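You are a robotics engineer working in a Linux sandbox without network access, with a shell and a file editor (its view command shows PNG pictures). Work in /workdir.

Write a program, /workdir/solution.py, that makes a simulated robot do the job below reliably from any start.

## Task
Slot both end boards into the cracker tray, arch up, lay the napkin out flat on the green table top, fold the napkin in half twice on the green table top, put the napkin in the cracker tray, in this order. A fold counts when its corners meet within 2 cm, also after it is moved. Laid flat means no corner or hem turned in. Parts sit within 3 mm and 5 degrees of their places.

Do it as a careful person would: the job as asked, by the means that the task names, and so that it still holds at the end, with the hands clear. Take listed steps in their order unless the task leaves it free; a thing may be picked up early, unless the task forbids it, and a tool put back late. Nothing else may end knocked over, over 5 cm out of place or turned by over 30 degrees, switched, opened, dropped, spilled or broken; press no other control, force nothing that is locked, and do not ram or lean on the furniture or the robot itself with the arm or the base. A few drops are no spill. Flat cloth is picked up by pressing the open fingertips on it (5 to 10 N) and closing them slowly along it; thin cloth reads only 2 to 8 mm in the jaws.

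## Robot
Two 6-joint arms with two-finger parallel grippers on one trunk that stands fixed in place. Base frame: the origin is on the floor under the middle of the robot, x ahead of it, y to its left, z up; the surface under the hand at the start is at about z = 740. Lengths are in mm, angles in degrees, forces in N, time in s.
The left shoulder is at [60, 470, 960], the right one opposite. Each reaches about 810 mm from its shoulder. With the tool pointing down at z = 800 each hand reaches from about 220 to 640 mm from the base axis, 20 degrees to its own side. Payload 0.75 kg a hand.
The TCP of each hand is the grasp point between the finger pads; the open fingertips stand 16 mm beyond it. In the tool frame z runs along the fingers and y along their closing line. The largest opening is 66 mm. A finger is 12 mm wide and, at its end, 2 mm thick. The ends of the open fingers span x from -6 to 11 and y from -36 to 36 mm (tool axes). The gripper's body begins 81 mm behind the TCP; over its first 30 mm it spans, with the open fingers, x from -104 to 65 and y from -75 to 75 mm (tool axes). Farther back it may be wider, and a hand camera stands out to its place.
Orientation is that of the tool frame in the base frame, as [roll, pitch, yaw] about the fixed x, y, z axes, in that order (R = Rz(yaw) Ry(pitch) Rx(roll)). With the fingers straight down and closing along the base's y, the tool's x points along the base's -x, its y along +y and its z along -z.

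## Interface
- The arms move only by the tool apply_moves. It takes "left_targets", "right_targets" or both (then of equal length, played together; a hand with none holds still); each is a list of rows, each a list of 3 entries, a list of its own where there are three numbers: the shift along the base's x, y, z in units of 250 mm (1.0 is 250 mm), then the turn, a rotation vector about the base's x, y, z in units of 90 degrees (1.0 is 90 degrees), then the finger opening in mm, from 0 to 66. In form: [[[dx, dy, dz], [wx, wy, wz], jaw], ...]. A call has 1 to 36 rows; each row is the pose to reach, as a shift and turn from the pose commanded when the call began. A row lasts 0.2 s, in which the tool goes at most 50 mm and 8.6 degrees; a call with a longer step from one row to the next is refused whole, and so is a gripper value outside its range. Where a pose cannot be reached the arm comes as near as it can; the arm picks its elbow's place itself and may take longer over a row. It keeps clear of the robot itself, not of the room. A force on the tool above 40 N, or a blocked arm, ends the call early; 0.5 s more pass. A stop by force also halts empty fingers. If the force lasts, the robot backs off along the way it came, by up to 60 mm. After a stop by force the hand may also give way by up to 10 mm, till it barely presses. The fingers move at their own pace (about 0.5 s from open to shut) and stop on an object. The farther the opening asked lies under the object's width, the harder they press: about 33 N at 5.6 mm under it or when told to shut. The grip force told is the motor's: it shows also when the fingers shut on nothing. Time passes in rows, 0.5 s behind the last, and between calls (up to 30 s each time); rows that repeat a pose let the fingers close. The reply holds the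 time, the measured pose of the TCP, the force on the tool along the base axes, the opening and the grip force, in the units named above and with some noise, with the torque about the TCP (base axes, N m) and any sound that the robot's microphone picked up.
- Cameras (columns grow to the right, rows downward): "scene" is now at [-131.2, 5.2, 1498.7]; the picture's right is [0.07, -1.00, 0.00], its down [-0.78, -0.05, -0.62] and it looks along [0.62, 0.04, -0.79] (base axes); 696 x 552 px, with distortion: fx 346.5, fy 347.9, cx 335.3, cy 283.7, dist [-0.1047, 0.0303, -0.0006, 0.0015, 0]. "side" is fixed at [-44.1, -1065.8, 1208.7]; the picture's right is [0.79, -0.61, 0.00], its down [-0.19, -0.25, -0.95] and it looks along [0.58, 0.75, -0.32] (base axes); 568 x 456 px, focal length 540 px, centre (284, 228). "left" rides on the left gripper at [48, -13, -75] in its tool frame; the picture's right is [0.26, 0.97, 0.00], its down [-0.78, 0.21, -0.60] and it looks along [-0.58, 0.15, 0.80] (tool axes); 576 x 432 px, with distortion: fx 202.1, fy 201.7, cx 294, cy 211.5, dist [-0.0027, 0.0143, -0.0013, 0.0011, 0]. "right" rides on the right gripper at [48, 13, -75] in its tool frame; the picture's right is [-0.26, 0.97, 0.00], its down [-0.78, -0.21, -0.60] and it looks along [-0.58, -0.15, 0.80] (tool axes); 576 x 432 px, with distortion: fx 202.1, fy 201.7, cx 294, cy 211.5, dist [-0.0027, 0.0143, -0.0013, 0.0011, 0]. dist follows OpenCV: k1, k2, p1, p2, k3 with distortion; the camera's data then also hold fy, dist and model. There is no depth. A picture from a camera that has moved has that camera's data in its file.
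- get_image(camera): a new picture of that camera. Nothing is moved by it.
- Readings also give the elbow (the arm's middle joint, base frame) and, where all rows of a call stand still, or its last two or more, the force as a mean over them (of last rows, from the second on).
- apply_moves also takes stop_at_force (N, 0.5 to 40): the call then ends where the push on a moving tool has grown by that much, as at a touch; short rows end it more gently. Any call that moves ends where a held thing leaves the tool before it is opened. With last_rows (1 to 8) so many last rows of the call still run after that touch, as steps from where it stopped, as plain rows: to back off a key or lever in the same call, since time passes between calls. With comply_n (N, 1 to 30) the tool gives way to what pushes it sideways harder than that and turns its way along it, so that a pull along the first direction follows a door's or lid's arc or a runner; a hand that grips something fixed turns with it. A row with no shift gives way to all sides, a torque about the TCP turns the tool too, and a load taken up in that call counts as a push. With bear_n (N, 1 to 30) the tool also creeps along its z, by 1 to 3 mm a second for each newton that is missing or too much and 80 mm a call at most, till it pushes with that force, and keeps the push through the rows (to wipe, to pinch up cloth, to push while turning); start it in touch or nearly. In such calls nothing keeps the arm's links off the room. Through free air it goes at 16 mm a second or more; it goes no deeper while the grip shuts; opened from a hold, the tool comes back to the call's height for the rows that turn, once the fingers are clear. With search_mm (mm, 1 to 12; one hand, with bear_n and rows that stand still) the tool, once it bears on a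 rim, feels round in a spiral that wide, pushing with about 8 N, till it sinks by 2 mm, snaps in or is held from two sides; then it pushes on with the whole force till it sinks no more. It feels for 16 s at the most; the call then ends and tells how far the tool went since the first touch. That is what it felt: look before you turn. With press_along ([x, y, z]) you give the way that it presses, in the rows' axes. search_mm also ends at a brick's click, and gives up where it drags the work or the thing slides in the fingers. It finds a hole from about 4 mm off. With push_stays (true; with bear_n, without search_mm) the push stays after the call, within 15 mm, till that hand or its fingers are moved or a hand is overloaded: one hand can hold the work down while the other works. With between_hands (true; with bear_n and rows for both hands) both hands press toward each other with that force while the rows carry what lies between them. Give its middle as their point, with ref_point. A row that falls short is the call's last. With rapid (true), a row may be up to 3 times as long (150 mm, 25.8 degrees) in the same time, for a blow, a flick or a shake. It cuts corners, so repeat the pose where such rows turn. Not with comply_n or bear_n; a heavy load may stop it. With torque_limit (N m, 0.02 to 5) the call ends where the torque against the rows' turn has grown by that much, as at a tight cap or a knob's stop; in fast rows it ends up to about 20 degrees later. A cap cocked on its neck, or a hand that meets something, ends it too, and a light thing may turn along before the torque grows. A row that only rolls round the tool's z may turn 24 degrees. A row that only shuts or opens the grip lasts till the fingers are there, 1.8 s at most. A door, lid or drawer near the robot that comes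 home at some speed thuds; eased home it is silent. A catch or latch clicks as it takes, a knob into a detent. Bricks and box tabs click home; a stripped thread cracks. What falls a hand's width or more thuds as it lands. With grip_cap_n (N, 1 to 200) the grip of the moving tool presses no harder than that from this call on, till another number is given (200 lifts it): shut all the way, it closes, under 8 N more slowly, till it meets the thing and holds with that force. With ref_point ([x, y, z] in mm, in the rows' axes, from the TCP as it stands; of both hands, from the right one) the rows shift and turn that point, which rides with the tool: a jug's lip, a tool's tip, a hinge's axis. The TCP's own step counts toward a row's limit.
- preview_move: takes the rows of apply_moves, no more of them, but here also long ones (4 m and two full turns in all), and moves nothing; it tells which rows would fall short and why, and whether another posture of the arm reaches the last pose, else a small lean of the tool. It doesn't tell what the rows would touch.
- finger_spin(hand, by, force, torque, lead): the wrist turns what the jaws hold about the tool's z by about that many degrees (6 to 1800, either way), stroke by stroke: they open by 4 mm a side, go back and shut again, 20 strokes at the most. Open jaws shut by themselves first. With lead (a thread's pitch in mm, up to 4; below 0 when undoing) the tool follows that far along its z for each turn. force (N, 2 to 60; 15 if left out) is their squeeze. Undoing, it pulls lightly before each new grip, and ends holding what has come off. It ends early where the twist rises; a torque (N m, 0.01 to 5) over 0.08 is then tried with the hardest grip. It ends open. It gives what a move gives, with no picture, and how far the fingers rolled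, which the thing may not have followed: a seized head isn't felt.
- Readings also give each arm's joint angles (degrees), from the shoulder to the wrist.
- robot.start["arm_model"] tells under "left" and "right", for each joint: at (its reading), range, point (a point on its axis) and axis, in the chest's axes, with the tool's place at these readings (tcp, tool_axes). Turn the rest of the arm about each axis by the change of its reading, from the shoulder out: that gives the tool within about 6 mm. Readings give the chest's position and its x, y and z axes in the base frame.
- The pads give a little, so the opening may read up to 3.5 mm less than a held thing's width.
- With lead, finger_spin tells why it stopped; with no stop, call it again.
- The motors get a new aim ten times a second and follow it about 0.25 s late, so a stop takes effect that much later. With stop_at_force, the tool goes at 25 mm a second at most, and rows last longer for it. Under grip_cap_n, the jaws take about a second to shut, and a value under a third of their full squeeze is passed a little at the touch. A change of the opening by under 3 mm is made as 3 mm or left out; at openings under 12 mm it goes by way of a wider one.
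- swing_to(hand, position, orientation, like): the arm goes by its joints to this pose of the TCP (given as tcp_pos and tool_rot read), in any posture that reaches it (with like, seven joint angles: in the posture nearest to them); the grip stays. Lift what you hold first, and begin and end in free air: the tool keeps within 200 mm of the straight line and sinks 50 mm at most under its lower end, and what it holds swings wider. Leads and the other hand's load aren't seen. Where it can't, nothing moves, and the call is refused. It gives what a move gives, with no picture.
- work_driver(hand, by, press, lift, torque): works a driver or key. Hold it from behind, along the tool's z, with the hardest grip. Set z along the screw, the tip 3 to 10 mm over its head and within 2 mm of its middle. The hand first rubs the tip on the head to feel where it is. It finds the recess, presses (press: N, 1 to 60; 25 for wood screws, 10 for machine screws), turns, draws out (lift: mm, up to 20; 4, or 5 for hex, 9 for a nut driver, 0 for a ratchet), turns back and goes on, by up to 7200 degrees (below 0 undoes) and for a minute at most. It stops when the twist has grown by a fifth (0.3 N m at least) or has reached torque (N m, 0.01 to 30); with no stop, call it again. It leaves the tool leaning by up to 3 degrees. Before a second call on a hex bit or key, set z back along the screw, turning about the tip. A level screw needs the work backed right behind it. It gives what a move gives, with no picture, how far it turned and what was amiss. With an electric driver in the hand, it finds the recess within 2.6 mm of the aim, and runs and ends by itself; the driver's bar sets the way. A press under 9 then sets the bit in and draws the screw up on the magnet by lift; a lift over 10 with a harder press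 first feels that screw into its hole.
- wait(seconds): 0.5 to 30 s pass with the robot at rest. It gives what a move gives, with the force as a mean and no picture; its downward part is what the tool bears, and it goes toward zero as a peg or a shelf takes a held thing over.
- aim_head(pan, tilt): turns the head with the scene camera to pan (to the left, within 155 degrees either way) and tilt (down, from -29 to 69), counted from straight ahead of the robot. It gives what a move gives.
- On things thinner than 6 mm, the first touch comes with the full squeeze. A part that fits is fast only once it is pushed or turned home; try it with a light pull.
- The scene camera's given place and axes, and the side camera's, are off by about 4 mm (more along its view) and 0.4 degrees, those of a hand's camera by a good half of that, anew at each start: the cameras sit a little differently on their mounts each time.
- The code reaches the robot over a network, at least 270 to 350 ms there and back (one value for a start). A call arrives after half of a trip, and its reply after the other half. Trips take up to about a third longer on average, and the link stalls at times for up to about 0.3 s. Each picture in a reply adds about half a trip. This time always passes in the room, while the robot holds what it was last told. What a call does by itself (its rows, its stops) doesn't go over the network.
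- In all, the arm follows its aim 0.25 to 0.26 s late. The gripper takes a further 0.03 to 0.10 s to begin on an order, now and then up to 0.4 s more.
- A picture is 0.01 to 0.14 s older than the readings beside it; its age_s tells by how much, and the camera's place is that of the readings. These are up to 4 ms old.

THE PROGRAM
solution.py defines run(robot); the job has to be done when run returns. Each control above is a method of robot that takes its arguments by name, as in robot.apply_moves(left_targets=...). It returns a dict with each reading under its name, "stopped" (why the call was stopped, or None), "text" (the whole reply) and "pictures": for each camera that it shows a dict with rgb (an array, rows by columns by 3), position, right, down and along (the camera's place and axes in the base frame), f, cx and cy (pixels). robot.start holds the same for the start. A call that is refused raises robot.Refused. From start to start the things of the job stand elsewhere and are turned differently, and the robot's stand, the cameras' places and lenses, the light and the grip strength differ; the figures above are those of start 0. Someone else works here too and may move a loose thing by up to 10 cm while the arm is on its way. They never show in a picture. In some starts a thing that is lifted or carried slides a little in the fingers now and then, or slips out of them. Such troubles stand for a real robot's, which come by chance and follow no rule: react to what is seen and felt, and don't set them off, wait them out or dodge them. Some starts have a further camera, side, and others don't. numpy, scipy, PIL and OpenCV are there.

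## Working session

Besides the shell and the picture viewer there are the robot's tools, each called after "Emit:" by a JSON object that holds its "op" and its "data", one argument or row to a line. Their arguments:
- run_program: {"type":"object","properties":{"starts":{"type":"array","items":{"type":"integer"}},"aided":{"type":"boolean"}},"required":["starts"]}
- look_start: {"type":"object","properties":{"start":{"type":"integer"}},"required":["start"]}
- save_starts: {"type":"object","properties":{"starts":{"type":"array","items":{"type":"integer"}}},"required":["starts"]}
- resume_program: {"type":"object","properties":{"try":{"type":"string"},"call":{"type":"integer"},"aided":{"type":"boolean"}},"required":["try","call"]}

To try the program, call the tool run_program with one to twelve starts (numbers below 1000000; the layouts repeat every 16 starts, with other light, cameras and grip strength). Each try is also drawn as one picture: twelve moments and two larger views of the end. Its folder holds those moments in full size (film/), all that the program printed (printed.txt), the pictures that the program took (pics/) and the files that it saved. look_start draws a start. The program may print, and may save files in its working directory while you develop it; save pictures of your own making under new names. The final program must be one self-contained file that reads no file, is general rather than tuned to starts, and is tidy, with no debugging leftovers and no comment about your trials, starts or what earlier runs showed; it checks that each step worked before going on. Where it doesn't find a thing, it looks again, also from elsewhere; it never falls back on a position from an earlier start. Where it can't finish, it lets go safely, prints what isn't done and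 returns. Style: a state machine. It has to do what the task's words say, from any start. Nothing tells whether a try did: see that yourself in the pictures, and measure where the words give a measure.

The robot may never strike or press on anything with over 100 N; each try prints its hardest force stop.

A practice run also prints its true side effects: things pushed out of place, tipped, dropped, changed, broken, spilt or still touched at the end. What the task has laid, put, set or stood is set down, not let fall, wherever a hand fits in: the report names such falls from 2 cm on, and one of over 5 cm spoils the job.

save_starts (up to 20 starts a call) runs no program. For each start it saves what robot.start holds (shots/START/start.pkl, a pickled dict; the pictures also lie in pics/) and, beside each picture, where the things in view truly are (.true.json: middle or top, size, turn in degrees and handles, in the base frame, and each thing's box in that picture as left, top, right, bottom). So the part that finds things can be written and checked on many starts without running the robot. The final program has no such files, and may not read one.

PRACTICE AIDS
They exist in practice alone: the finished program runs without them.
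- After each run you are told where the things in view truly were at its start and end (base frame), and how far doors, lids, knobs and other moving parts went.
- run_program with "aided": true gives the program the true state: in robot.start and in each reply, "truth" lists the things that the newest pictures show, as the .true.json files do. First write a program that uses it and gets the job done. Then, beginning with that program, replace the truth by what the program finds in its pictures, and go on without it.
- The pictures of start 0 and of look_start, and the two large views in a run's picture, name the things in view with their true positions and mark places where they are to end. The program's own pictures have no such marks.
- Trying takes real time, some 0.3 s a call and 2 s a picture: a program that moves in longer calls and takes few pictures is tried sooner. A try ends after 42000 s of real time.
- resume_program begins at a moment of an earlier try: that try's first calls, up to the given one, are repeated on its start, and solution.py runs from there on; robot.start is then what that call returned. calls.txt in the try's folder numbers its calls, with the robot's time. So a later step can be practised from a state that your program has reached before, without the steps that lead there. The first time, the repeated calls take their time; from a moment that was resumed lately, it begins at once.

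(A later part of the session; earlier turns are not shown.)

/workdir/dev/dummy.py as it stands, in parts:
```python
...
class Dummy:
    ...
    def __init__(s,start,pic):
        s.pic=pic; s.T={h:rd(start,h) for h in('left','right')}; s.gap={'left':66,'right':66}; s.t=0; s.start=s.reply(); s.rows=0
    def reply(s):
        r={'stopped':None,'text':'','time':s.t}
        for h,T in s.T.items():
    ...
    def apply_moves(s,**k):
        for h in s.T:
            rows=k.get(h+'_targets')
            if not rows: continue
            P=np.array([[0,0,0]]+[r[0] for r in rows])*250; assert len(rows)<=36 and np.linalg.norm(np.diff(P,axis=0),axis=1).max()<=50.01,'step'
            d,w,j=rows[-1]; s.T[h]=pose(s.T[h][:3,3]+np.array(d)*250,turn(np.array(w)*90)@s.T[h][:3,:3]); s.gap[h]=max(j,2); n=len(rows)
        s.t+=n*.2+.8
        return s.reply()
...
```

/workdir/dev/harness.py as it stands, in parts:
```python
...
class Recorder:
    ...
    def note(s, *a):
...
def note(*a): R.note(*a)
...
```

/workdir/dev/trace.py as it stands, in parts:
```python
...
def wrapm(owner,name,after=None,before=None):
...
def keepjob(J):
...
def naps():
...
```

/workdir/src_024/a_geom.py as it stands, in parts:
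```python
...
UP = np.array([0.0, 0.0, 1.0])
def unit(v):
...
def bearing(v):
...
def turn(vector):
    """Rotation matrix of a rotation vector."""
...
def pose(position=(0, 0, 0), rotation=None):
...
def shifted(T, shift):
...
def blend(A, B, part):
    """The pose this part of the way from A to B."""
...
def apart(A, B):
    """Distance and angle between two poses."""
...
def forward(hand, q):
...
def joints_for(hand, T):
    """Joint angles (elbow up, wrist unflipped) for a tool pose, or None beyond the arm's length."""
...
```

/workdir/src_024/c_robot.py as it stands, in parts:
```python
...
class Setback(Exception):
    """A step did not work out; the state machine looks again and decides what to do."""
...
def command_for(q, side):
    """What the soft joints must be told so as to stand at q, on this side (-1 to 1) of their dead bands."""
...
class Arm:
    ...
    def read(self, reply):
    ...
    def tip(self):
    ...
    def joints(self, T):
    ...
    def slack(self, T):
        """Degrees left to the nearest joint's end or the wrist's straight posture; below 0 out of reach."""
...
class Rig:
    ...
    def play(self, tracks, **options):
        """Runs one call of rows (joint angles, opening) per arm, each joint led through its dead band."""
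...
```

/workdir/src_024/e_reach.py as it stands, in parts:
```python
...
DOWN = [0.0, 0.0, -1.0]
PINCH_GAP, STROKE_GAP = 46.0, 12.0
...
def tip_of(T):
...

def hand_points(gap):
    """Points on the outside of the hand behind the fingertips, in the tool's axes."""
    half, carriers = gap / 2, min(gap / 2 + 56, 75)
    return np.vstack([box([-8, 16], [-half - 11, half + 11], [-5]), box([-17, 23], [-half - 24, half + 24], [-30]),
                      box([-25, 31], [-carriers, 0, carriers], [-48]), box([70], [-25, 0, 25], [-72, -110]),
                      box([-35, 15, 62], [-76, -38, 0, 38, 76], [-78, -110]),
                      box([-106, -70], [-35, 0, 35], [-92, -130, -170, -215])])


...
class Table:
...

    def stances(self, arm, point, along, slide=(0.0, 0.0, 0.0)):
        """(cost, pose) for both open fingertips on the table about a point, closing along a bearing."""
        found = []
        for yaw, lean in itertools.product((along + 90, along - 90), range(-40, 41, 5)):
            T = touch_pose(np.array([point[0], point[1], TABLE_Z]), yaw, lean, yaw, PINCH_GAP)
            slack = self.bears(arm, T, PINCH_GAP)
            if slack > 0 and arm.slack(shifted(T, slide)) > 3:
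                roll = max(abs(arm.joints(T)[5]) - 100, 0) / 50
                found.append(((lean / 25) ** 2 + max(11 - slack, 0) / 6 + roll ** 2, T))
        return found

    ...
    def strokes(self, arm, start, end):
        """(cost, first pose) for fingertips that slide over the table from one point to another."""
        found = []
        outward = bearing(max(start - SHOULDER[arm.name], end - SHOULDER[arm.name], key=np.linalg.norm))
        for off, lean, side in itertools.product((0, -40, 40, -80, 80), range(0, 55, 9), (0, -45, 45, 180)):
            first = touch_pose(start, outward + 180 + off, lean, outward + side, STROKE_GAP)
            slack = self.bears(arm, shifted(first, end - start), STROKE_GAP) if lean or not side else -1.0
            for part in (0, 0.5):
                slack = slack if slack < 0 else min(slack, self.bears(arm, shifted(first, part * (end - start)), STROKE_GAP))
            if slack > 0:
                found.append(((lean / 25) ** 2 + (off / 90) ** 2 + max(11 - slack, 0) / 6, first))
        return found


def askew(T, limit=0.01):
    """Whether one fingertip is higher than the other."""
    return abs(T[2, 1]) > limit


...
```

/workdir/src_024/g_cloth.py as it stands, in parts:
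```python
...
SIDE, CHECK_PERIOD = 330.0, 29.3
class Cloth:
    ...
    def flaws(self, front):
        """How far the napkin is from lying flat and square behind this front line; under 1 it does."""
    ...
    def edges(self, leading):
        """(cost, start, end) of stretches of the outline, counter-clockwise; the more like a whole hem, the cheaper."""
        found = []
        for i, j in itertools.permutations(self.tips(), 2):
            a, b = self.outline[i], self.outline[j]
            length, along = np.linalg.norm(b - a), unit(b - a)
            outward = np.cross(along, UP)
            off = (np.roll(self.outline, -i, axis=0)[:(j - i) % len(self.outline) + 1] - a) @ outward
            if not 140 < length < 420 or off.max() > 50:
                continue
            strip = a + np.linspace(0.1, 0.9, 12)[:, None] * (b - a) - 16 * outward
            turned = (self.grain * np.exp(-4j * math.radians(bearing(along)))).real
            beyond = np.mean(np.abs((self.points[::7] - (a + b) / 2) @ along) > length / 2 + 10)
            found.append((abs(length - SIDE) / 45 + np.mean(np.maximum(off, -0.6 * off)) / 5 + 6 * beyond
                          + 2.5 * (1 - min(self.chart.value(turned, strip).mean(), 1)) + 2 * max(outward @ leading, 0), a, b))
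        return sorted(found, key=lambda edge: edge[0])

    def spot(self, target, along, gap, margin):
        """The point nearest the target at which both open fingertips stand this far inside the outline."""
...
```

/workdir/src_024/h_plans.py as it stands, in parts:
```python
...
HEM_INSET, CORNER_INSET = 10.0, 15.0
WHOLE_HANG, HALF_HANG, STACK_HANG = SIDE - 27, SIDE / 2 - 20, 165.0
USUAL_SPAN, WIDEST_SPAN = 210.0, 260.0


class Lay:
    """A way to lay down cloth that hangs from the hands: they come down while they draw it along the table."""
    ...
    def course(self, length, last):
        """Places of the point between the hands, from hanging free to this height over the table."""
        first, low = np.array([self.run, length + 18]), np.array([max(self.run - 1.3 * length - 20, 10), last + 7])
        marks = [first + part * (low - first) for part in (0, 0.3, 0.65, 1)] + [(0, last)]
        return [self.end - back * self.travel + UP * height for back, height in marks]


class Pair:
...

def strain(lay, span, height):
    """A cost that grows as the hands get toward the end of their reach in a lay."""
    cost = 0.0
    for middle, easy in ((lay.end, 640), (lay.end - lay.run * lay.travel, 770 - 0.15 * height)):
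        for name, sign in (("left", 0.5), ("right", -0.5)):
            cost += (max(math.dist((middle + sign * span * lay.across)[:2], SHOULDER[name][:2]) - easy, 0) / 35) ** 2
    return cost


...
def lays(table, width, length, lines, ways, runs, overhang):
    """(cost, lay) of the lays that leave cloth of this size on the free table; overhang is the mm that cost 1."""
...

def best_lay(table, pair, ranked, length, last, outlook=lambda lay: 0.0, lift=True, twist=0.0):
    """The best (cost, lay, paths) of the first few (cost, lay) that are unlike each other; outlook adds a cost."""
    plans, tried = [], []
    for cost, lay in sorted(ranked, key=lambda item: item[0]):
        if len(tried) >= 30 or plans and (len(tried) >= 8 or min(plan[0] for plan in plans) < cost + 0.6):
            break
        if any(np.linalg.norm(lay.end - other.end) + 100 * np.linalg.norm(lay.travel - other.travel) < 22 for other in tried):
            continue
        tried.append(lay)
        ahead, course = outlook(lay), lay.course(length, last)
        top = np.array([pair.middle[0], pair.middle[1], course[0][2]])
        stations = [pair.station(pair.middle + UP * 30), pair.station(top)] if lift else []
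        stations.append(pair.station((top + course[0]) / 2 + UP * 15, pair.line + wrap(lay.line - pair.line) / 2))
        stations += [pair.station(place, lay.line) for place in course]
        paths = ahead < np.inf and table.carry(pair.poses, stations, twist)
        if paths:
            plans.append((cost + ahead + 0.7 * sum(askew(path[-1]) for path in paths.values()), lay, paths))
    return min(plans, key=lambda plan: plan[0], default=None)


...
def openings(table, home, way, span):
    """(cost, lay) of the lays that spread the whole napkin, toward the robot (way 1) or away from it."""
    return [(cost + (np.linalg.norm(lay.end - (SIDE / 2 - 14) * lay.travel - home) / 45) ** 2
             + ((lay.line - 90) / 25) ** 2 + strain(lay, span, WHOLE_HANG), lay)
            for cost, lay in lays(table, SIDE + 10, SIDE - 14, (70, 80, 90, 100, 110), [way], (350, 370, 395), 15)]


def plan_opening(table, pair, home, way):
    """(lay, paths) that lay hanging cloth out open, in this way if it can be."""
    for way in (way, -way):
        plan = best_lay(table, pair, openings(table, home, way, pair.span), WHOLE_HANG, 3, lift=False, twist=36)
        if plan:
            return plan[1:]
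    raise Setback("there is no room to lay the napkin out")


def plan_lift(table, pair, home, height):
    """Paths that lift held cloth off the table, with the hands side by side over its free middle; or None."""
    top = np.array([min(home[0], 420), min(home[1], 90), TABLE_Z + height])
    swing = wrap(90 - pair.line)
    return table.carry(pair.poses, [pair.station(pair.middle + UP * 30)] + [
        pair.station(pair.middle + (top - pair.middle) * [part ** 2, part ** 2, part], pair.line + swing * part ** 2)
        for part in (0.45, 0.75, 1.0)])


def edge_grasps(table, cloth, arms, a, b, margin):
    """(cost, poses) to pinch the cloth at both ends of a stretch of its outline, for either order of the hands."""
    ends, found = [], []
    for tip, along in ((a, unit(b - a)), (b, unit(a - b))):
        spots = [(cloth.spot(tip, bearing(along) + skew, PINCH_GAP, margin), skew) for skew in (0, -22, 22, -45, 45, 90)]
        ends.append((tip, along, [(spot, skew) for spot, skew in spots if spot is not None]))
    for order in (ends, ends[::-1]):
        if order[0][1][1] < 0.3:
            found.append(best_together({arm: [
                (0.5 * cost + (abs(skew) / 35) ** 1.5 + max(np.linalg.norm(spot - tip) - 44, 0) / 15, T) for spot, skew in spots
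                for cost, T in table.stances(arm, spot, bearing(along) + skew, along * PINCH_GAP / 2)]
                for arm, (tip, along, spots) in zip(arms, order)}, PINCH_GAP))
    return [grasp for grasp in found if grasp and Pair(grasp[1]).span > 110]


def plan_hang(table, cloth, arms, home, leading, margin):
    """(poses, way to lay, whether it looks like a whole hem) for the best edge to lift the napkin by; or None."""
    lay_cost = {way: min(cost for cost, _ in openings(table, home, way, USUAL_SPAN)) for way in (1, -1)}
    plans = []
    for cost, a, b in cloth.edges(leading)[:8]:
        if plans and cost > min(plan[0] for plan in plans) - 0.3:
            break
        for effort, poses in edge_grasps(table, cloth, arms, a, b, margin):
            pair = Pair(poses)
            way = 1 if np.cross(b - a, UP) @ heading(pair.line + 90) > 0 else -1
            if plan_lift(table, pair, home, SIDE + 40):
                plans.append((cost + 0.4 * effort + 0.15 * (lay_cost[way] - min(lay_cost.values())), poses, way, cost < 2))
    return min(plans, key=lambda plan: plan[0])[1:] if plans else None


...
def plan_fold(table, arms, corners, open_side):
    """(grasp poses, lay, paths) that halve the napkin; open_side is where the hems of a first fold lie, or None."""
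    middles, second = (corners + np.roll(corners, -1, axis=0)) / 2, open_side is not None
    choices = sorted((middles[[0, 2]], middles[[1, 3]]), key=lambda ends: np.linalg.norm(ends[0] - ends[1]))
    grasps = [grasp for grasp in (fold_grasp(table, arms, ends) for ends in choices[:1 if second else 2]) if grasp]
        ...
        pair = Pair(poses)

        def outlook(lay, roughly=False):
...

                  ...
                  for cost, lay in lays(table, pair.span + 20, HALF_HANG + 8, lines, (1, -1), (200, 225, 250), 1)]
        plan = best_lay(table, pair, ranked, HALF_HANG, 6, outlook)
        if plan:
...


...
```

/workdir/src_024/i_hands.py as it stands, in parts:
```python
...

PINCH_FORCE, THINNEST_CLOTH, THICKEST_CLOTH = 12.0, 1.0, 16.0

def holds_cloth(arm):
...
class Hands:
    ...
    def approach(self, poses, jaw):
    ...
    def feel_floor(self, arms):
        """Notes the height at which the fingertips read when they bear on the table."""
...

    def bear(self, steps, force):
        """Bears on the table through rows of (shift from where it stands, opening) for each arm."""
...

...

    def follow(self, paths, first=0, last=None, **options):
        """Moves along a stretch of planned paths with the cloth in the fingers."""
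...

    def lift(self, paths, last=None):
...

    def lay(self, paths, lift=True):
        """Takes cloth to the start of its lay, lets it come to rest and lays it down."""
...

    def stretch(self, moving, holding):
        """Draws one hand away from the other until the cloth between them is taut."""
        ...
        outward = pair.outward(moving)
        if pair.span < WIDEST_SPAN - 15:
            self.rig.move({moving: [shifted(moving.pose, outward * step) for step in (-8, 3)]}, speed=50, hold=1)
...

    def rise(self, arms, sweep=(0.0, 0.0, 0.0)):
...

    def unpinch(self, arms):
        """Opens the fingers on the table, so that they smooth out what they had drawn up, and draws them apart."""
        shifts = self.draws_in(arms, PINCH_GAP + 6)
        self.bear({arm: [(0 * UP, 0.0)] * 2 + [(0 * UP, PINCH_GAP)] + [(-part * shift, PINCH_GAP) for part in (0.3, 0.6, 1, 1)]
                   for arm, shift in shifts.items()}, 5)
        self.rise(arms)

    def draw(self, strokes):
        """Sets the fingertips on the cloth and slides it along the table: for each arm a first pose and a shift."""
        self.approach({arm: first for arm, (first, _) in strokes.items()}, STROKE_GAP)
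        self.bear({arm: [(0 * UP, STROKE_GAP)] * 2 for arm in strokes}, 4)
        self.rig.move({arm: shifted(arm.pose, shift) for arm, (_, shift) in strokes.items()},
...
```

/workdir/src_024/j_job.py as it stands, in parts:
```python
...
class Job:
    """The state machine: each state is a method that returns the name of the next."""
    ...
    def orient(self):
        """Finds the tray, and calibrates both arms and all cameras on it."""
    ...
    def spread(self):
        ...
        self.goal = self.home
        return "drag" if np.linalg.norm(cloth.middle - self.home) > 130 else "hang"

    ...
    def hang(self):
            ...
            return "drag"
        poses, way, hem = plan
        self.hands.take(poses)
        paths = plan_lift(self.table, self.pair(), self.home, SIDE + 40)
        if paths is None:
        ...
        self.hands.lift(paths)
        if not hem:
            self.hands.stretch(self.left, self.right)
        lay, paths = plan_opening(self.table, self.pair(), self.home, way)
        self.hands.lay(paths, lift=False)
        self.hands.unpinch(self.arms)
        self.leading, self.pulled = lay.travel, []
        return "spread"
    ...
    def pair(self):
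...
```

```bash
cd /workdir; python3 - <<'E'
import re
def sub(f,a,b,n=1):
    s=open(f).read(); assert s.count(a)>=1,(f,a); assert n!=1 or s.count(a)==1,(f,a,s.count(a)); open(f,'w').write(s.replace(a,b))
# --- reach helpers
sub('src/e_reach.py','''def hand_points(gap):''','''def tilt_of(T):
    """By how many degrees the fingertip on the tool's +y side stands higher than the other."""
    return math.degrees(math.asin(T[2, 1]))


def tipped(T, angle):
    """The pose turned about its fingertips so that its tilt grows by this angle."""
    rotation = turn(unit(np.cross(T[:3, 1], UP)) * angle)
    return pose(tip_of(T) + rotation @ (T[:3, 3] - tip_of(T)), rotation @ T[:3, :3])


def hand_points(gap):''')
sub('src/e_reach.py','''def askew(T, limit=0.01):
    """Whether one fingertip is higher than the other."""
    return abs(T[2, 1]) > limit
''','''def askew(T):
    return abs(tilt_of(T)) > 0.6
''')
# --- plans
sub('src/h_plans.py','''WHOLE_HANG, HALF_HANG, STACK_HANG = SIDE - 27, SIDE / 2 - 20, 165.0
USUAL_SPAN, WIDEST_SPAN = 210.0, 260.0
''','''HEM_LEAD, HEM_DRAW = CORNER_INSET + PINCH_GAP / 2, 70.0
WHOLE_HANG, HALF_HANG, STACK_HANG = SIDE - CORNER_INSET - PINCH_GAP, SIDE / 2 - 20, 165.0
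WHOLE_SPAN = SIDE - 2 * CORNER_INSET
''')
sub('src/h_plans.py','''        return [self.end - back * self.travel + UP * height for back, height in marks]

''','''        return self.places(marks)

    def hem_course(self):
        """The same for the whole napkin held near a hem: the hands step back to set the hem down, then draw it on."""
        down = HEM_LEAD + HEM_DRAW
        first, second, low = np.array([[self.run, WHOLE_HANG + 22], [self.run - 60, WHOLE_HANG - 18], [down - 24, 36]])
        return self.places([first, second, (second + low) / 2, low, (down, 3), (HEM_LEAD, 3)])

    def places(self, marks):
        return [self.end - back * self.travel + UP * height for back, height in marks]

''')
sub('src/h_plans.py','''def strain(lay, span, height):
    """A cost that grows as the hands get toward the end of their reach in a lay."""
    cost = 0.0
    for middle, easy in ((lay.end, 640), (lay.end - lay.run * lay.travel, 770 - 0.15 * height)):''','''def strain(lay, span, height, lead=0.0):
    """A cost that grows as the hands get toward the end of their reach in a lay."""
    cost = 0.0
    for middle, easy in ((lay.end - lead * lay.travel, 640), (lay.end - lay.run * lay.travel, 770 - 0.15 * height)):''')
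sub('src/h_plans.py','''def best_lay(table, pair, ranked, length, last, outlook=lambda lay: 0.0, lift=True, twist=0.0):''','''def best_lay(table, pair, ranked, course_of, outlook=lambda lay: 0.0, lift=True, twist=0.0):''')
sub('src/h_plans.py','outlook(lay), lay.course(length, last)','outlook(lay), course_of(lay)')
sub('src/h_plans.py','''    return [(cost + (np.linalg.norm(lay.end - (SIDE / 2 - 14) * lay.travel - home) / 45) ** 2
             + ((lay.line - 90) / 25) ** 2 + strain(lay, span, WHOLE_HANG), lay)
            for cost, lay in lays(table, SIDE + 10, SIDE - 14, (70, 80, 90, 100, 110), [way], (350, 370, 395), 15)]''','''    return [(cost + (np.linalg.norm(lay.end - SIDE / 2 * lay.travel - home) / 45) ** 2
             + ((lay.line - 90) / 25) ** 2 + strain(lay, span, WHOLE_HANG, HEM_LEAD), lay)
            for cost, lay in lays(table, SIDE + 10, SIDE, (70, 80, 90, 100, 110), [way], (360, 385, 410), 8)]''')
sub('src/h_plans.py','openings(table, home, way, pair.span), WHOLE_HANG, 3, lift=False, twist=36)','openings(table, home, way, pair.span), Lay.hem_course, lift=False, twist=36)')
sub('src/h_plans.py','''        spots = [(cloth.spot(tip, bearing(along) + skew, PINCH_GAP, margin), skew) for skew in (0, -22, 22, -45, 45, 90)]
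        ends.append((tip, along, [(spot, skew) for spot, skew in spots if spot is not None]))''','''        spots = [(cloth.spot(tip, bearing(along) + 90 + skew, PINCH_GAP, margin), skew) for skew in (0, -15, 15, -30, 30, -50, 50)]
        ends.append((tip, along, [(spot, skew) for spot, skew in spots if spot is not None]))''')
sub('src/h_plans.py','''                (0.5 * cost + (abs(skew) / 35) ** 1.5 + max(np.linalg.norm(spot - tip) - 44, 0) / 15, T) for spot, skew in spots
                for cost, T in table.stances(arm, spot, bearing(along) + skew, along * PINCH_GAP / 2)]''','''                (0.5 * cost + (abs(skew) / 25) ** 1.5 + max(np.linalg.norm(spot - tip) - 44, 0) / 15, T) for spot, skew in spots
                for cost, T in table.stances(arm, spot, bearing(along) + 90 + skew)]''')
sub('src/h_plans.py','openings(table, home, way, USUAL_SPAN)','openings(table, home, way, WHOLE_SPAN)')
sub('src/h_plans.py','''    """(poses, way to lay, whether it looks like a whole hem) for the best edge to lift the napkin by; or None."""''','''    """(poses, way to lay) for the best edge to lift the napkin by; or None."""''')
sub('src/h_plans.py','poses, way, cost < 2))','poses, way))')
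sub('src/h_plans.py','if plan_lift(table, pair, home, SIDE + 40):','if plan_lift(table, pair, home):')
sub('src/h_plans.py','def plan_lift(table, pair, home, height):','def plan_lift(table, pair, home):')
sub('src/h_plans.py','TABLE_Z + height])\n    swing','TABLE_Z + SIDE + 30])\n    swing')
sub('src/h_plans.py','best_lay(table, pair, ranked, HALF_HANG, 6, outlook)','best_lay(table, pair, ranked, lambda lay: lay.course(HALF_HANG, 6), outlook)')
sub('src/e_reach.py','def stances(self, arm, point, along, slide=(0.0, 0.0, 0.0)):','def stances(self, arm, point, along):')
sub('src/e_reach.py','if slack > 0 and arm.slack(shifted(T, slide)) > 3:','if slack > 0:')
sub('src/g_cloth.py','abs(length - SIDE) / 45 +','abs(length - SIDE) / (20 if self.nearly_open else 45) +')
# --- hands
s=open('src/i_hands.py').read()
a=s.index('    def bear(self'); b=s.index('    def follow(self')
s=s[:a]+'''    def bear(self, rows, force):
        """Bears on the table through rows of (pose, opening) for each arm."""
        return self.rig.play({arm: [(arm.joints(T), jaw) for T, jaw in steps] for arm, steps in rows.items()},
                             bear_n=force, press_along=DOWN)

    @staticmethod
    def righted(arm, angle):
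        """The arm's pose, tipped by as much of this angle as a row and the arm's reach allow."""
        poses = (tipped(arm.pose, part * np.clip(angle, -7, 7)) for part in (1.0, 0.7, 0.4))
        return next((T for T in poses if arm.slack(T) > 0), arm.pose)

    def pinch(self, arms, gap, force):
        """Bears on the cloth with both open fingertips alike and shuts them; returns the arms that hold nothing."""
        self.bear({arm: [(arm.pose, gap)] * 3 for arm in arms}, force)
        level = {arm: self.righted(arm, -1.3 * tilt_of(arm.pose)) for arm in arms}
        self.bear({arm: [(T, gap)] * 3 + [(T, 0.0)] for arm, T in level.items()}, force)
        if any(arm.gap > THICKEST_CLOTH for arm in arms):
            self.bear({arm: [(arm.pose, 0.0)] for arm in arms}, force)
        self.feel_floor(arms)
        return [arm for arm in arms if not holds_cloth(arm)]

    def take(self, poses):
        """Pinches the cloth up with these poses; a hand that misses tries once more."""
        self.approach(poses, PINCH_GAP)
        empty = self.pinch(poses, PINCH_GAP, PINCH_FORCE)
        if empty:
            self.bear({arm: [(arm.pose, PINCH_GAP + 8)] for arm in empty}, 6)
            empty = self.pinch(empty, PINCH_GAP + 8, PINCH_FORCE + 4)
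        if empty:
            self.unpinch(poses)
            raise Setback("the fingers did not get hold of the napkin")

'''+s[b:]
a=s.index('    def lay(self'); b=s.index('    def stretch(self')
s=s[:a]+'''    def lay(self, paths):
        """Takes pinched cloth to the start of its lay, lets it come to rest and lays it down."""
        self.lift(paths, -4)
        self.follow(paths, -4, None, speed=110)

    def lay_out(self, paths, travel):
        """Lays out the napkin that hangs from near a hem, and draws the hem straight with the leading fingertips."""
        self.follow(paths, 0, -5, speed=130, hold=2)
        self.follow(paths, -5, -2, speed=110)
        self.follow(paths, -2, -1, speed=60)
        self.bear({arm: [(arm.pose, 0.0)] * 2 for arm in paths}, 4)
        rows = {}
        for arm, (*_, down, end) in paths.items():
            dip = -HEM_DIP * np.sign(down[:3, 1] @ travel)
            first = self.righted(arm, dip - tilt_of(arm.pose))
            last = shifted(tipped(end, tilt_of(first) - tilt_of(end)), UP * (tip_of(first) - tip_of(end))[2])
            last = last if arm.slack(last) > 0 else shifted(end, UP * (tip_of(first) - tip_of(end))[2])
            rows[arm] = [(first, 0.0), (first, PINCH_GAP - 10)] + [
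                (blend(first, last, part), PINCH_GAP - 10) for part in (0.15, 0.32, 0.49, 0.66, 0.83, 1, 1)]
        self.bear(rows, 4)
        self.rise(paths)

'''+s[b:]
s=s.replace('WIDEST_SPAN - 15','WHOLE_SPAN - 12').replace('WIDEST_SPAN','WHOLE_SPAN')
a=s.index('    def unpinch(self'); b=s.index('    def draw(self')
s=s[:a]+'''    def unpinch(self, arms):
        """Opens the fingers on the table, so that they smooth out what they had drawn up, and lifts them."""
        self.bear({arm: [(arm.pose, 0.0)] * 2 + [(arm.pose, PINCH_GAP)] for arm in arms}, 5)
        self.rise(arms)

'''+s[b:]
s=s.replace('[(0 * UP, STROKE_GAP)] * 2','[(arm.pose, STROKE_GAP)] * 2')
s=s.replace('PINCH_FORCE, THINNEST_CLOTH, THICKEST_CLOTH = 12.0, 1.0, 16.0','PINCH_FORCE, THINNEST_CLOTH, THICKEST_CLOTH, HEM_DIP = 12.0, 1.0, 16.0, 5.0')
open('src/i_hands.py','w').write(s)
sub('src/j_job.py','''        poses, way, hem = plan
''','''        poses, way = plan
''')
sub('src/j_job.py','self.home, SIDE + 40)','self.home)')
sub('src/j_job.py','''        if not hem:
            self.hands.stretch(self.left, self.right)
''','''        self.hands.stretch(self.left, self.right)
''')
sub('src/j_job.py','''        self.hands.lay(paths, lift=False)
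        self.hands.unpinch(self.arms)
''','''        self.hands.lay_out(paths, lay.travel)
''')
E
cat > dev/e16.py <<'E'
wrapm(Hands,'lay_out',lambda r,H,paths,*a:note('laid out',naps()))
wrapm(Hands,'bear',lambda r,H,rows,f:note('  bear',f,*['%s tip %s tilt %.1f gap %.1f'%(a.name[0],a.tip.round(),tilt_of(a.pose),a.gap) for a in rows]))
def experiment(R):
    J=Job(R); J.orient(); state='spread'; hangs=0; seq=''
    for k in range(60):
        if state in('hang','smooth'):
            f=J.cloth.flaws(J.table.near)
            if hangs>=4 and f<4.5: state='fold'; seq+='*'
            elif state=='smooth' and (f>2.5 or len(J.pulled)>0): state='hang'
        if state=='hang':
            hangs+=1
            if hangs>4: break
        if state=='done' or sum(J.setbacks.values())>3: break
        seq+={'spread':'','check_fold':'','set_down':'!','smooth':'m','stow':'T'}.get(state,state[0])
        try: state=getattr(J,state)()
        except Setback as e:
            J.setbacks[state]=J.setbacks.get(state,0)+1; state='set_down'
    keepjob(J); print(seq,naps()[-60:])
E
./build.sh dev/trace.py dev/e16.py; cd dev; ls ../runs/024_start4/pics | grep scene | tr '\n' ' '; time python3 dry.py 008_start9/pics/068; cut -c1-220 /tmp/dry/dev.txt | head -50
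```

```text
2163 solution.py
000_scene.json 000_scene.png 003_scene.json 003_scene.png 021_scene.json 021_scene.png 022_scene.json 022_scene.png 033_scene.json 033_scene.png 046_scene.json 046_scene.png 054_scene.json 054_scene.png 066_scene.json 066_scene.png 074_scene.json 074_scene.png 090_scene.json 090_scene.png 099_scene.json 099_scene.png                                           ~^^~~~~~~~~~~~~~~~~~~~~~~~~~~~~~~~~~~~~~
TypeError: unsupported operand type(s) for *: 'NoneType' and 'int'

calls 27 sim 57 real 8
77 lines; ["TypeError: unsupported operand type(s) for *: 'NoneType' and 'int'"]
[1 t0 r0] ===== spread
[3 t4 r2] VIEW unseen
[3 t4 r2]    cloth [[302, -9], [583, -30], [510, 317], [291, 324]] len [283. 354. 219. 333.] blunt [ 5. 45.  1.  5.] rag [29. 14. 19. 18.] area 0.75 skew -71 flaws 13.9
[3 t4 r2] ===== hang
[3 t4 r3] edges [(1.5, [294, 321], [302, -4]), (3.8, [578, 23], [519, 314]), (4.0, [519, 314], [294, 321])]
[3 t4 r4] take l [333. 305.] yaw 91 lean 0 r [338.  18.] yaw -89 lean 5
[7 t13 r4]   bear 12.0 l tip [331. 303. 743.] tilt -0.0 gap 46.0 r tip [334.  21. 743.] tilt 0.0 gap 46.0
[8 t15 r4]   bear 12.0 l tip [331. 303. 743.] tilt 0.0 gap 2.0 r tip [334.  21. 743.] tilt -0.0 gap 2.0
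[8 t15 r4] pinch l tip [331. 303. 743.] F [0. 0. 0.] gap 2.0 fl 2.5 r tip [334.  21. 743.] F [0. 0. 0.] gap 2.0 fl 2.5 unseen
[9 t16 r4] follow l tip [340. 297. 785.] F [0. 0. 0.] gap 2.0 fl 2.5 r tip [336.  23. 781.] F [0. 0. 0.] gap 2.0 fl 2.5 unseen
[10 t20 r4] follow l tip [ 386.  232. 1100.] F [0. 0. 0.] gap 2.0 fl 2.5 r tip [ 393.  -67. 1116.] F [0. 0. 0.] gap 2.0 fl 2.5 unseen
[10 t20 r4] stretched l tip [ 386.  232. 1100.] F [0. 0. 0.] gap 2.0 fl 2.5 r tip [ 393.  -67. 1116.] F [0. 0. 0.] gap 2.0 fl 2.5 span 299
[11 t20 r4] lay end [240.  86.] line 90 travel [-1.  0.] run 410  l [278. 235.] yaw 89 lean 0 r [278. -63.] yaw -90 lean 0
[12 t24 r4] follow l tip [ 651.  240. 1043.] F [0. 0. 0.] gap 2.0 fl 2.5 r tip [ 653.  -60. 1028.] F [0. 0. 0.] gap 2.0 fl 2.5 unseen
[13 t29 r4] follow l tip [324. 230. 762.] F [0. 0. 0.] gap 2.0 fl 2.5 r tip [324. -54. 777.] F [0. 0. 0.] gap 2.0 fl 2.5 unseen
[14 t30 r4] follow l tip [357. 233. 749.] F [0. 0. 0.] gap 2.0 fl 2.5 r tip [354. -65. 736.] F [0. 0. 0.] gap 2.0 fl 2.5 unseen
[15 t32 r4]   bear 4 l tip [357. 233. 749.] tilt 0.9 gap 2.0 r tip [354. -65. 736.] tilt 0.0 gap 2.0
[16 t34 r4]   bear 4 l tip [271. 235. 751.] tilt 4.7 gap 36.0 r tip [272. -62. 743.] tilt -4.8 gap 36.0
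[17 t36 r4] laid out unseen
[17 t36 r4] ===== spread
[19 t41 r5] VIEW unseen
[19 t41 r5]    cloth [[302, -9], [583, -30], [510, 317], [291, 324]] len [283. 354. 219. 333.] blunt [ 5. 45.  1.  5.] rag [29. 14. 19. 18.] area 0.75 skew -71 flaws 13.9
[19 t41 r5] ===== hang
[19 t41 r6] edges [(3.5, [294, 321], [302, -4]), (3.8, [578, 23], [519, 314]), (4.0, [519, 314], [294, 321])]
[19 t41 r6] take l [333. 305.] yaw 91 lean 0 r [338.  18.] yaw -89 lean 5
[23 t50 r7]   bear 12.0 l tip [332. 303. 746.] tilt 0.1 gap 46.0 r tip [334.  21. 746.] tilt 0.0 gap 46.0
[24 t52 r7]   bear 12.0 l tip [333. 302. 747.] tilt -0.1 gap 2.0 r tip [334.  21. 746.] tilt -0.0 gap 2.0
[24 t52 r7] pinch l tip [333. 302. 747.] F [0. 0. 0.] gap 2.0 fl 6.0 r tip [334.  21. 746.] F [0. 0. 0.] gap 2.0 fl 4.9 unseen
[25 t53 r7] follow l tip [340. 298. 791.] F [0. 0. 0.] gap 2.0 fl 6.0 r tip [336.  23. 786.] F [0. 0. 0.] gap 2.0 fl 4.9 unseen
[26 t57 r7] follow l tip [ 386.  232. 1103.] F [0. 0. 0.] gap 2.0 fl 6.0 r tip [ 393.  -67. 1119.] F [0. 0. 0.] gap 2.0 fl 4.9 unseen
[26 t57 r7] stretched l tip [ 386.  232. 1103.] F [0. 0. 0.] gap 2.0 fl 6.0 r tip [ 393.  -67. 1119.] F [0. 0. 0.] gap 2.0 fl 4.9 span 299
[27 t57 r8] lay end [240.  86.] line 90 travel [-1.  0.] run 410  l [278. 235.] yaw 89 lean 0 r [278. -63.] yaw -90 lean 0
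[27 t57 r8] Traceback (most recent call last):
  File "solution.py", line 2071, in run
    try: experiment(R)
         ~~~~~~~~~~^^^
  File "solution.py", line 2160, in experiment
    try: state=getattr(J,state)()
               ~~~~~~~~~~~~~~~~^^
  File "solution.py", line 2083, in g
    try: r=f(*a,**k)
           ~^^^^^^^^
  File "solution.py", line 1960, in hang
    self.hands.lay_out(paths, lay.travel)
    ~~~~~~~~~~~~~~~~~~^^^^^^^^^^^^^^^^^^^
  File "solution.py", line 2083, in g
    try: r=f(*a,**k)
           ~^^^^^^^^
  File "solution.py", line 1766, in lay_out
    self.follow(paths, 0, -5, speed=130, hold=2)
real	0m10.037s
user	0m7.860s
sys	0m0.319s
```

```bash
tail -25 /tmp/dry/dev.txt | cut -c1-200
```

```text
  File "solution.py", line 2083, in g
    try: r=f(*a,**k)
           ~^^^^^^^^
  File "solution.py", line 1749, in follow
    reply = self.rig.move({arm: path[first:last] for arm, path in paths.items()}, **options)
  File "solution.py", line 607, in move
    return self.run_joints({arm: rows + rows[-1:] * hold for arm, rows in tracks.items()}, **options)
           ~~~~~~~~~~~~~~~^^^^^^^^^^^^^^^^^^^^^^^^^^^^^^^^^^^^^^^^^^^^^^^^^^^^^^^^^^^^^^^^^^^^^^^^^^^
  File "solution.py", line 592, in run_joints
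    reply = self.play({arm: rows[first:first + 36] for arm, rows in tracks.items()}, **options)
  File "solution.py", line 584, in play
    reply = self.call("apply_moves", **arguments, **options)
  File "solution.py", line 546, in call
    reply = getattr(self.robot, control)(**arguments)
  File "solution.py", line 2044, in f
    try: r = getattr(s._r, name)(**k)
             ~~~~~~~~~~~~~~~~~~~^^^^^
  File "/workdir/dev/dummy.py", line 22, in apply_moves
    return s.reply()
           ~~~~~~~^^
  File "/workdir/dev/dummy.py", line 12, in reply
    r[h+'_finger_gap']=s.gap[h]; r[h+'_force']=[0,0,0]; r[h+'_joint angles']=np.insert(q*([-1,1,1,-1,1,-1] if h=='left' else 1),2,0)
                                                                                       ~^^~~~~~~~~~~~~~~~~~~~~~~~~~~~~~~~~~~~~~
TypeError: unsupported operand type(s) for *: 'NoneType' and 'int'
```

```bash
cd /workdir/dev; python3 - <<'E'
s=open('dummy.py').read()
s=s.replace("s.rows=0\n","s.rows=0\n        s.C={h:forward(h,command_for(joints_for(h,T),np.zeros(6))) for h,T in s.T.items()}\n")
s=s.replace("""            d,w,j=rows[-1]; s.T[h]=pose(s.T[h][:3,3]+np.array(d)*250,turn(np.array(w)*90)@s.T[h][:3,:3]); s.gap[h]=max(j,2); n=len(rows)
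""","""            q=joints_for(h,s.T[h]); C0=s.C[h]; n=len(rows)
            for d,w,j in rows:
                C=pose(C0[:3,3]+np.array(d)*250,turn(np.array(w)*90)@C0[:3,:3]); c=joints_for(h,C)
                if c is None: r=s.reply(); r['stopped']='short'; return r
                assert apart(C,s.C[h])[1]<8.61,'turn'
                for _ in range(3): q=q+np.clip(0,c-command_for(q,np.ones(6)),c-command_for(q,-np.ones(6)))
                s.C[h]=C; s.T[h]=forward(h,q); s.gap[h]=max(j,2)
""")
open('dummy.py','w').write(s)
E
time python3 dry.py 008_start9/pics/068 024_start4/pics/099; grep -v bear /tmp/dry/dev.txt| cut -c1-200  | tail -32
```

```text
hhhh unseen
calls 75 sim 162 real 11
80 lines; []
hhhh*ffT!*ffT!*ffT!*ffT unseen
calls 166 sim 378 real 49
204 lines; ['[91 t209 r21] SETBACK in stow there is no way to take the napkin to the tray', '[116 t265 r31] SETBACK in stow there is no way to take the napkin to the tray', '[141 t321 r39] SETBACK in stow there is no way to take the napkin to the tray', '[166 t378 r49] SETBACK in stow there is no way to take the napkin to the tray']
[141 t321 r39] VIEW unseen
[141 t321 r39]    cloth [[236, -65], [581, -90], [596, 259], [253, 267]] len [345. 350. 343. 332.] blunt [ 2. 39.  9.  4.] rag [25. 13.  4.  4.] area 1.06 skew -0 flaws 3.9
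[141 t321 r39] ===== stow
[141 t321 r39] SETBACK in stow there is no way to take the napkin to the tray
[141 t321 r39] ===== set_down
[141 t321 r39] ===== spread
[142 t321 r40] VIEW unseen
[142 t321 r40]    cloth [[236, -65], [581, -90], [596, 259], [253, 267]] len [345. 350. 343. 332.] blunt [ 2. 39.  9.  4.] rag [25. 13.  4.  4.] area 1.06 skew -0 flaws 3.9
[142 t321 r40] ===== fold
[142 t321 r44] lay end [350.  38.] line 117 travel [-0.9 -0.5] run 250
[142 t321 r44] take l [424. 253.] yaw 87 lean 0 r [409. -68.] yaw -93 lean 0
[147 t332 r45] pinch l tip [424. 253. 768.] F [0. 0. 0.] gap 2.0 fl 27.7 r tip [409. -68. 768.] F [0. 0. 0.] gap 2.0 fl 27.6 unseen
[148 t333 r45] follow l tip [424. 253. 795.] F [0. 0. 0.] gap 2.0 fl 27.7 r tip [409. -68. 795.] F [0. 0. 0.] gap 2.0 fl 27.6 unseen
[149 t337 r45] follow l tip [499. 295. 928.] F [0. 0. 0.] gap 2.0 fl 27.7 r tip [646.  10. 928.] F [0. 0. 0.] gap 2.0 fl 27.6 unseen
[150 t341 r45] follow l tip [277. 180. 771.] F [0. 0. 0.] gap 2.0 fl 27.7 r tip [ 423. -105.  771.] F [0. 0. 0.] gap 2.0 fl 27.6 unseen
[152 t344 r45] released unseen
[152 t344 r45] ===== check_fold
[154 t350 r45] VIEW unseen
[154 t350 r45]    cloth [[236, -65], [581, -90], [596, 259], [253, 267]] len [345. 350. 343. 332.] blunt [ 2. 39.  9.  4.] rag [25. 13.  4.  4.] area 1.06 skew -0 flaws 3.9
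[154 t350 r45] ===== fold
[154 t350 r48] lay end [460.  62.] line 87 travel [ 1. -0.] run 250
[154 t350 r48] take l [424. 253.] yaw 87 lean 0 r [409. -68.] yaw -93 lean 0
[159 t360 r48] pinch l tip [424. 253. 771.] F [0. 0. 0.] gap 2.0 fl 30.1 r tip [409. -68. 771.] F [0. 0. 0.] gap 2.0 fl 30.0 unseen
[160 t361 r48] follow l tip [424. 253. 798.] F [0. 0. 0.] gap 2.0 fl 30.1 r tip [409. -68. 798.] F [0. 0. 0.] gap 2.0 fl 30.0 unseen
[161 t366 r48] follow l tip [218. 235. 931.] F [0. 0. 0.] gap 2.0 fl 30.1 r tip [203. -86. 931.] F [0. 0. 0.] gap 2.0 fl 30.0 unseen
[162 t370 r48] follow l tip [468. 222. 774.] F [0. 0. 0.] gap 2.0 fl 30.1 r tip [452. -98. 774.] F [0. 0. 0.] gap 2.0 fl 30.0 unseen
[164 t372 r48] released unseen
[164 t372 r48] ===== check_fold
[166 t378 r49] VIEW unseen
[166 t378 r49]    cloth [[236, -65], [581, -90], [596, 259], [253, 267]] len [345. 350. 343. 332.] blunt [ 2. 39.  9.  4.] rag [25. 13.  4.  4.] area 1.06 skew -0 flaws 3.9
[166 t378 r49] ===== stow
[166 t378 r49] SETBACK in stow there is no way to take the napkin to the tray
real	1m2.300s
user	1m3.917s
sys	0m0.964s
```

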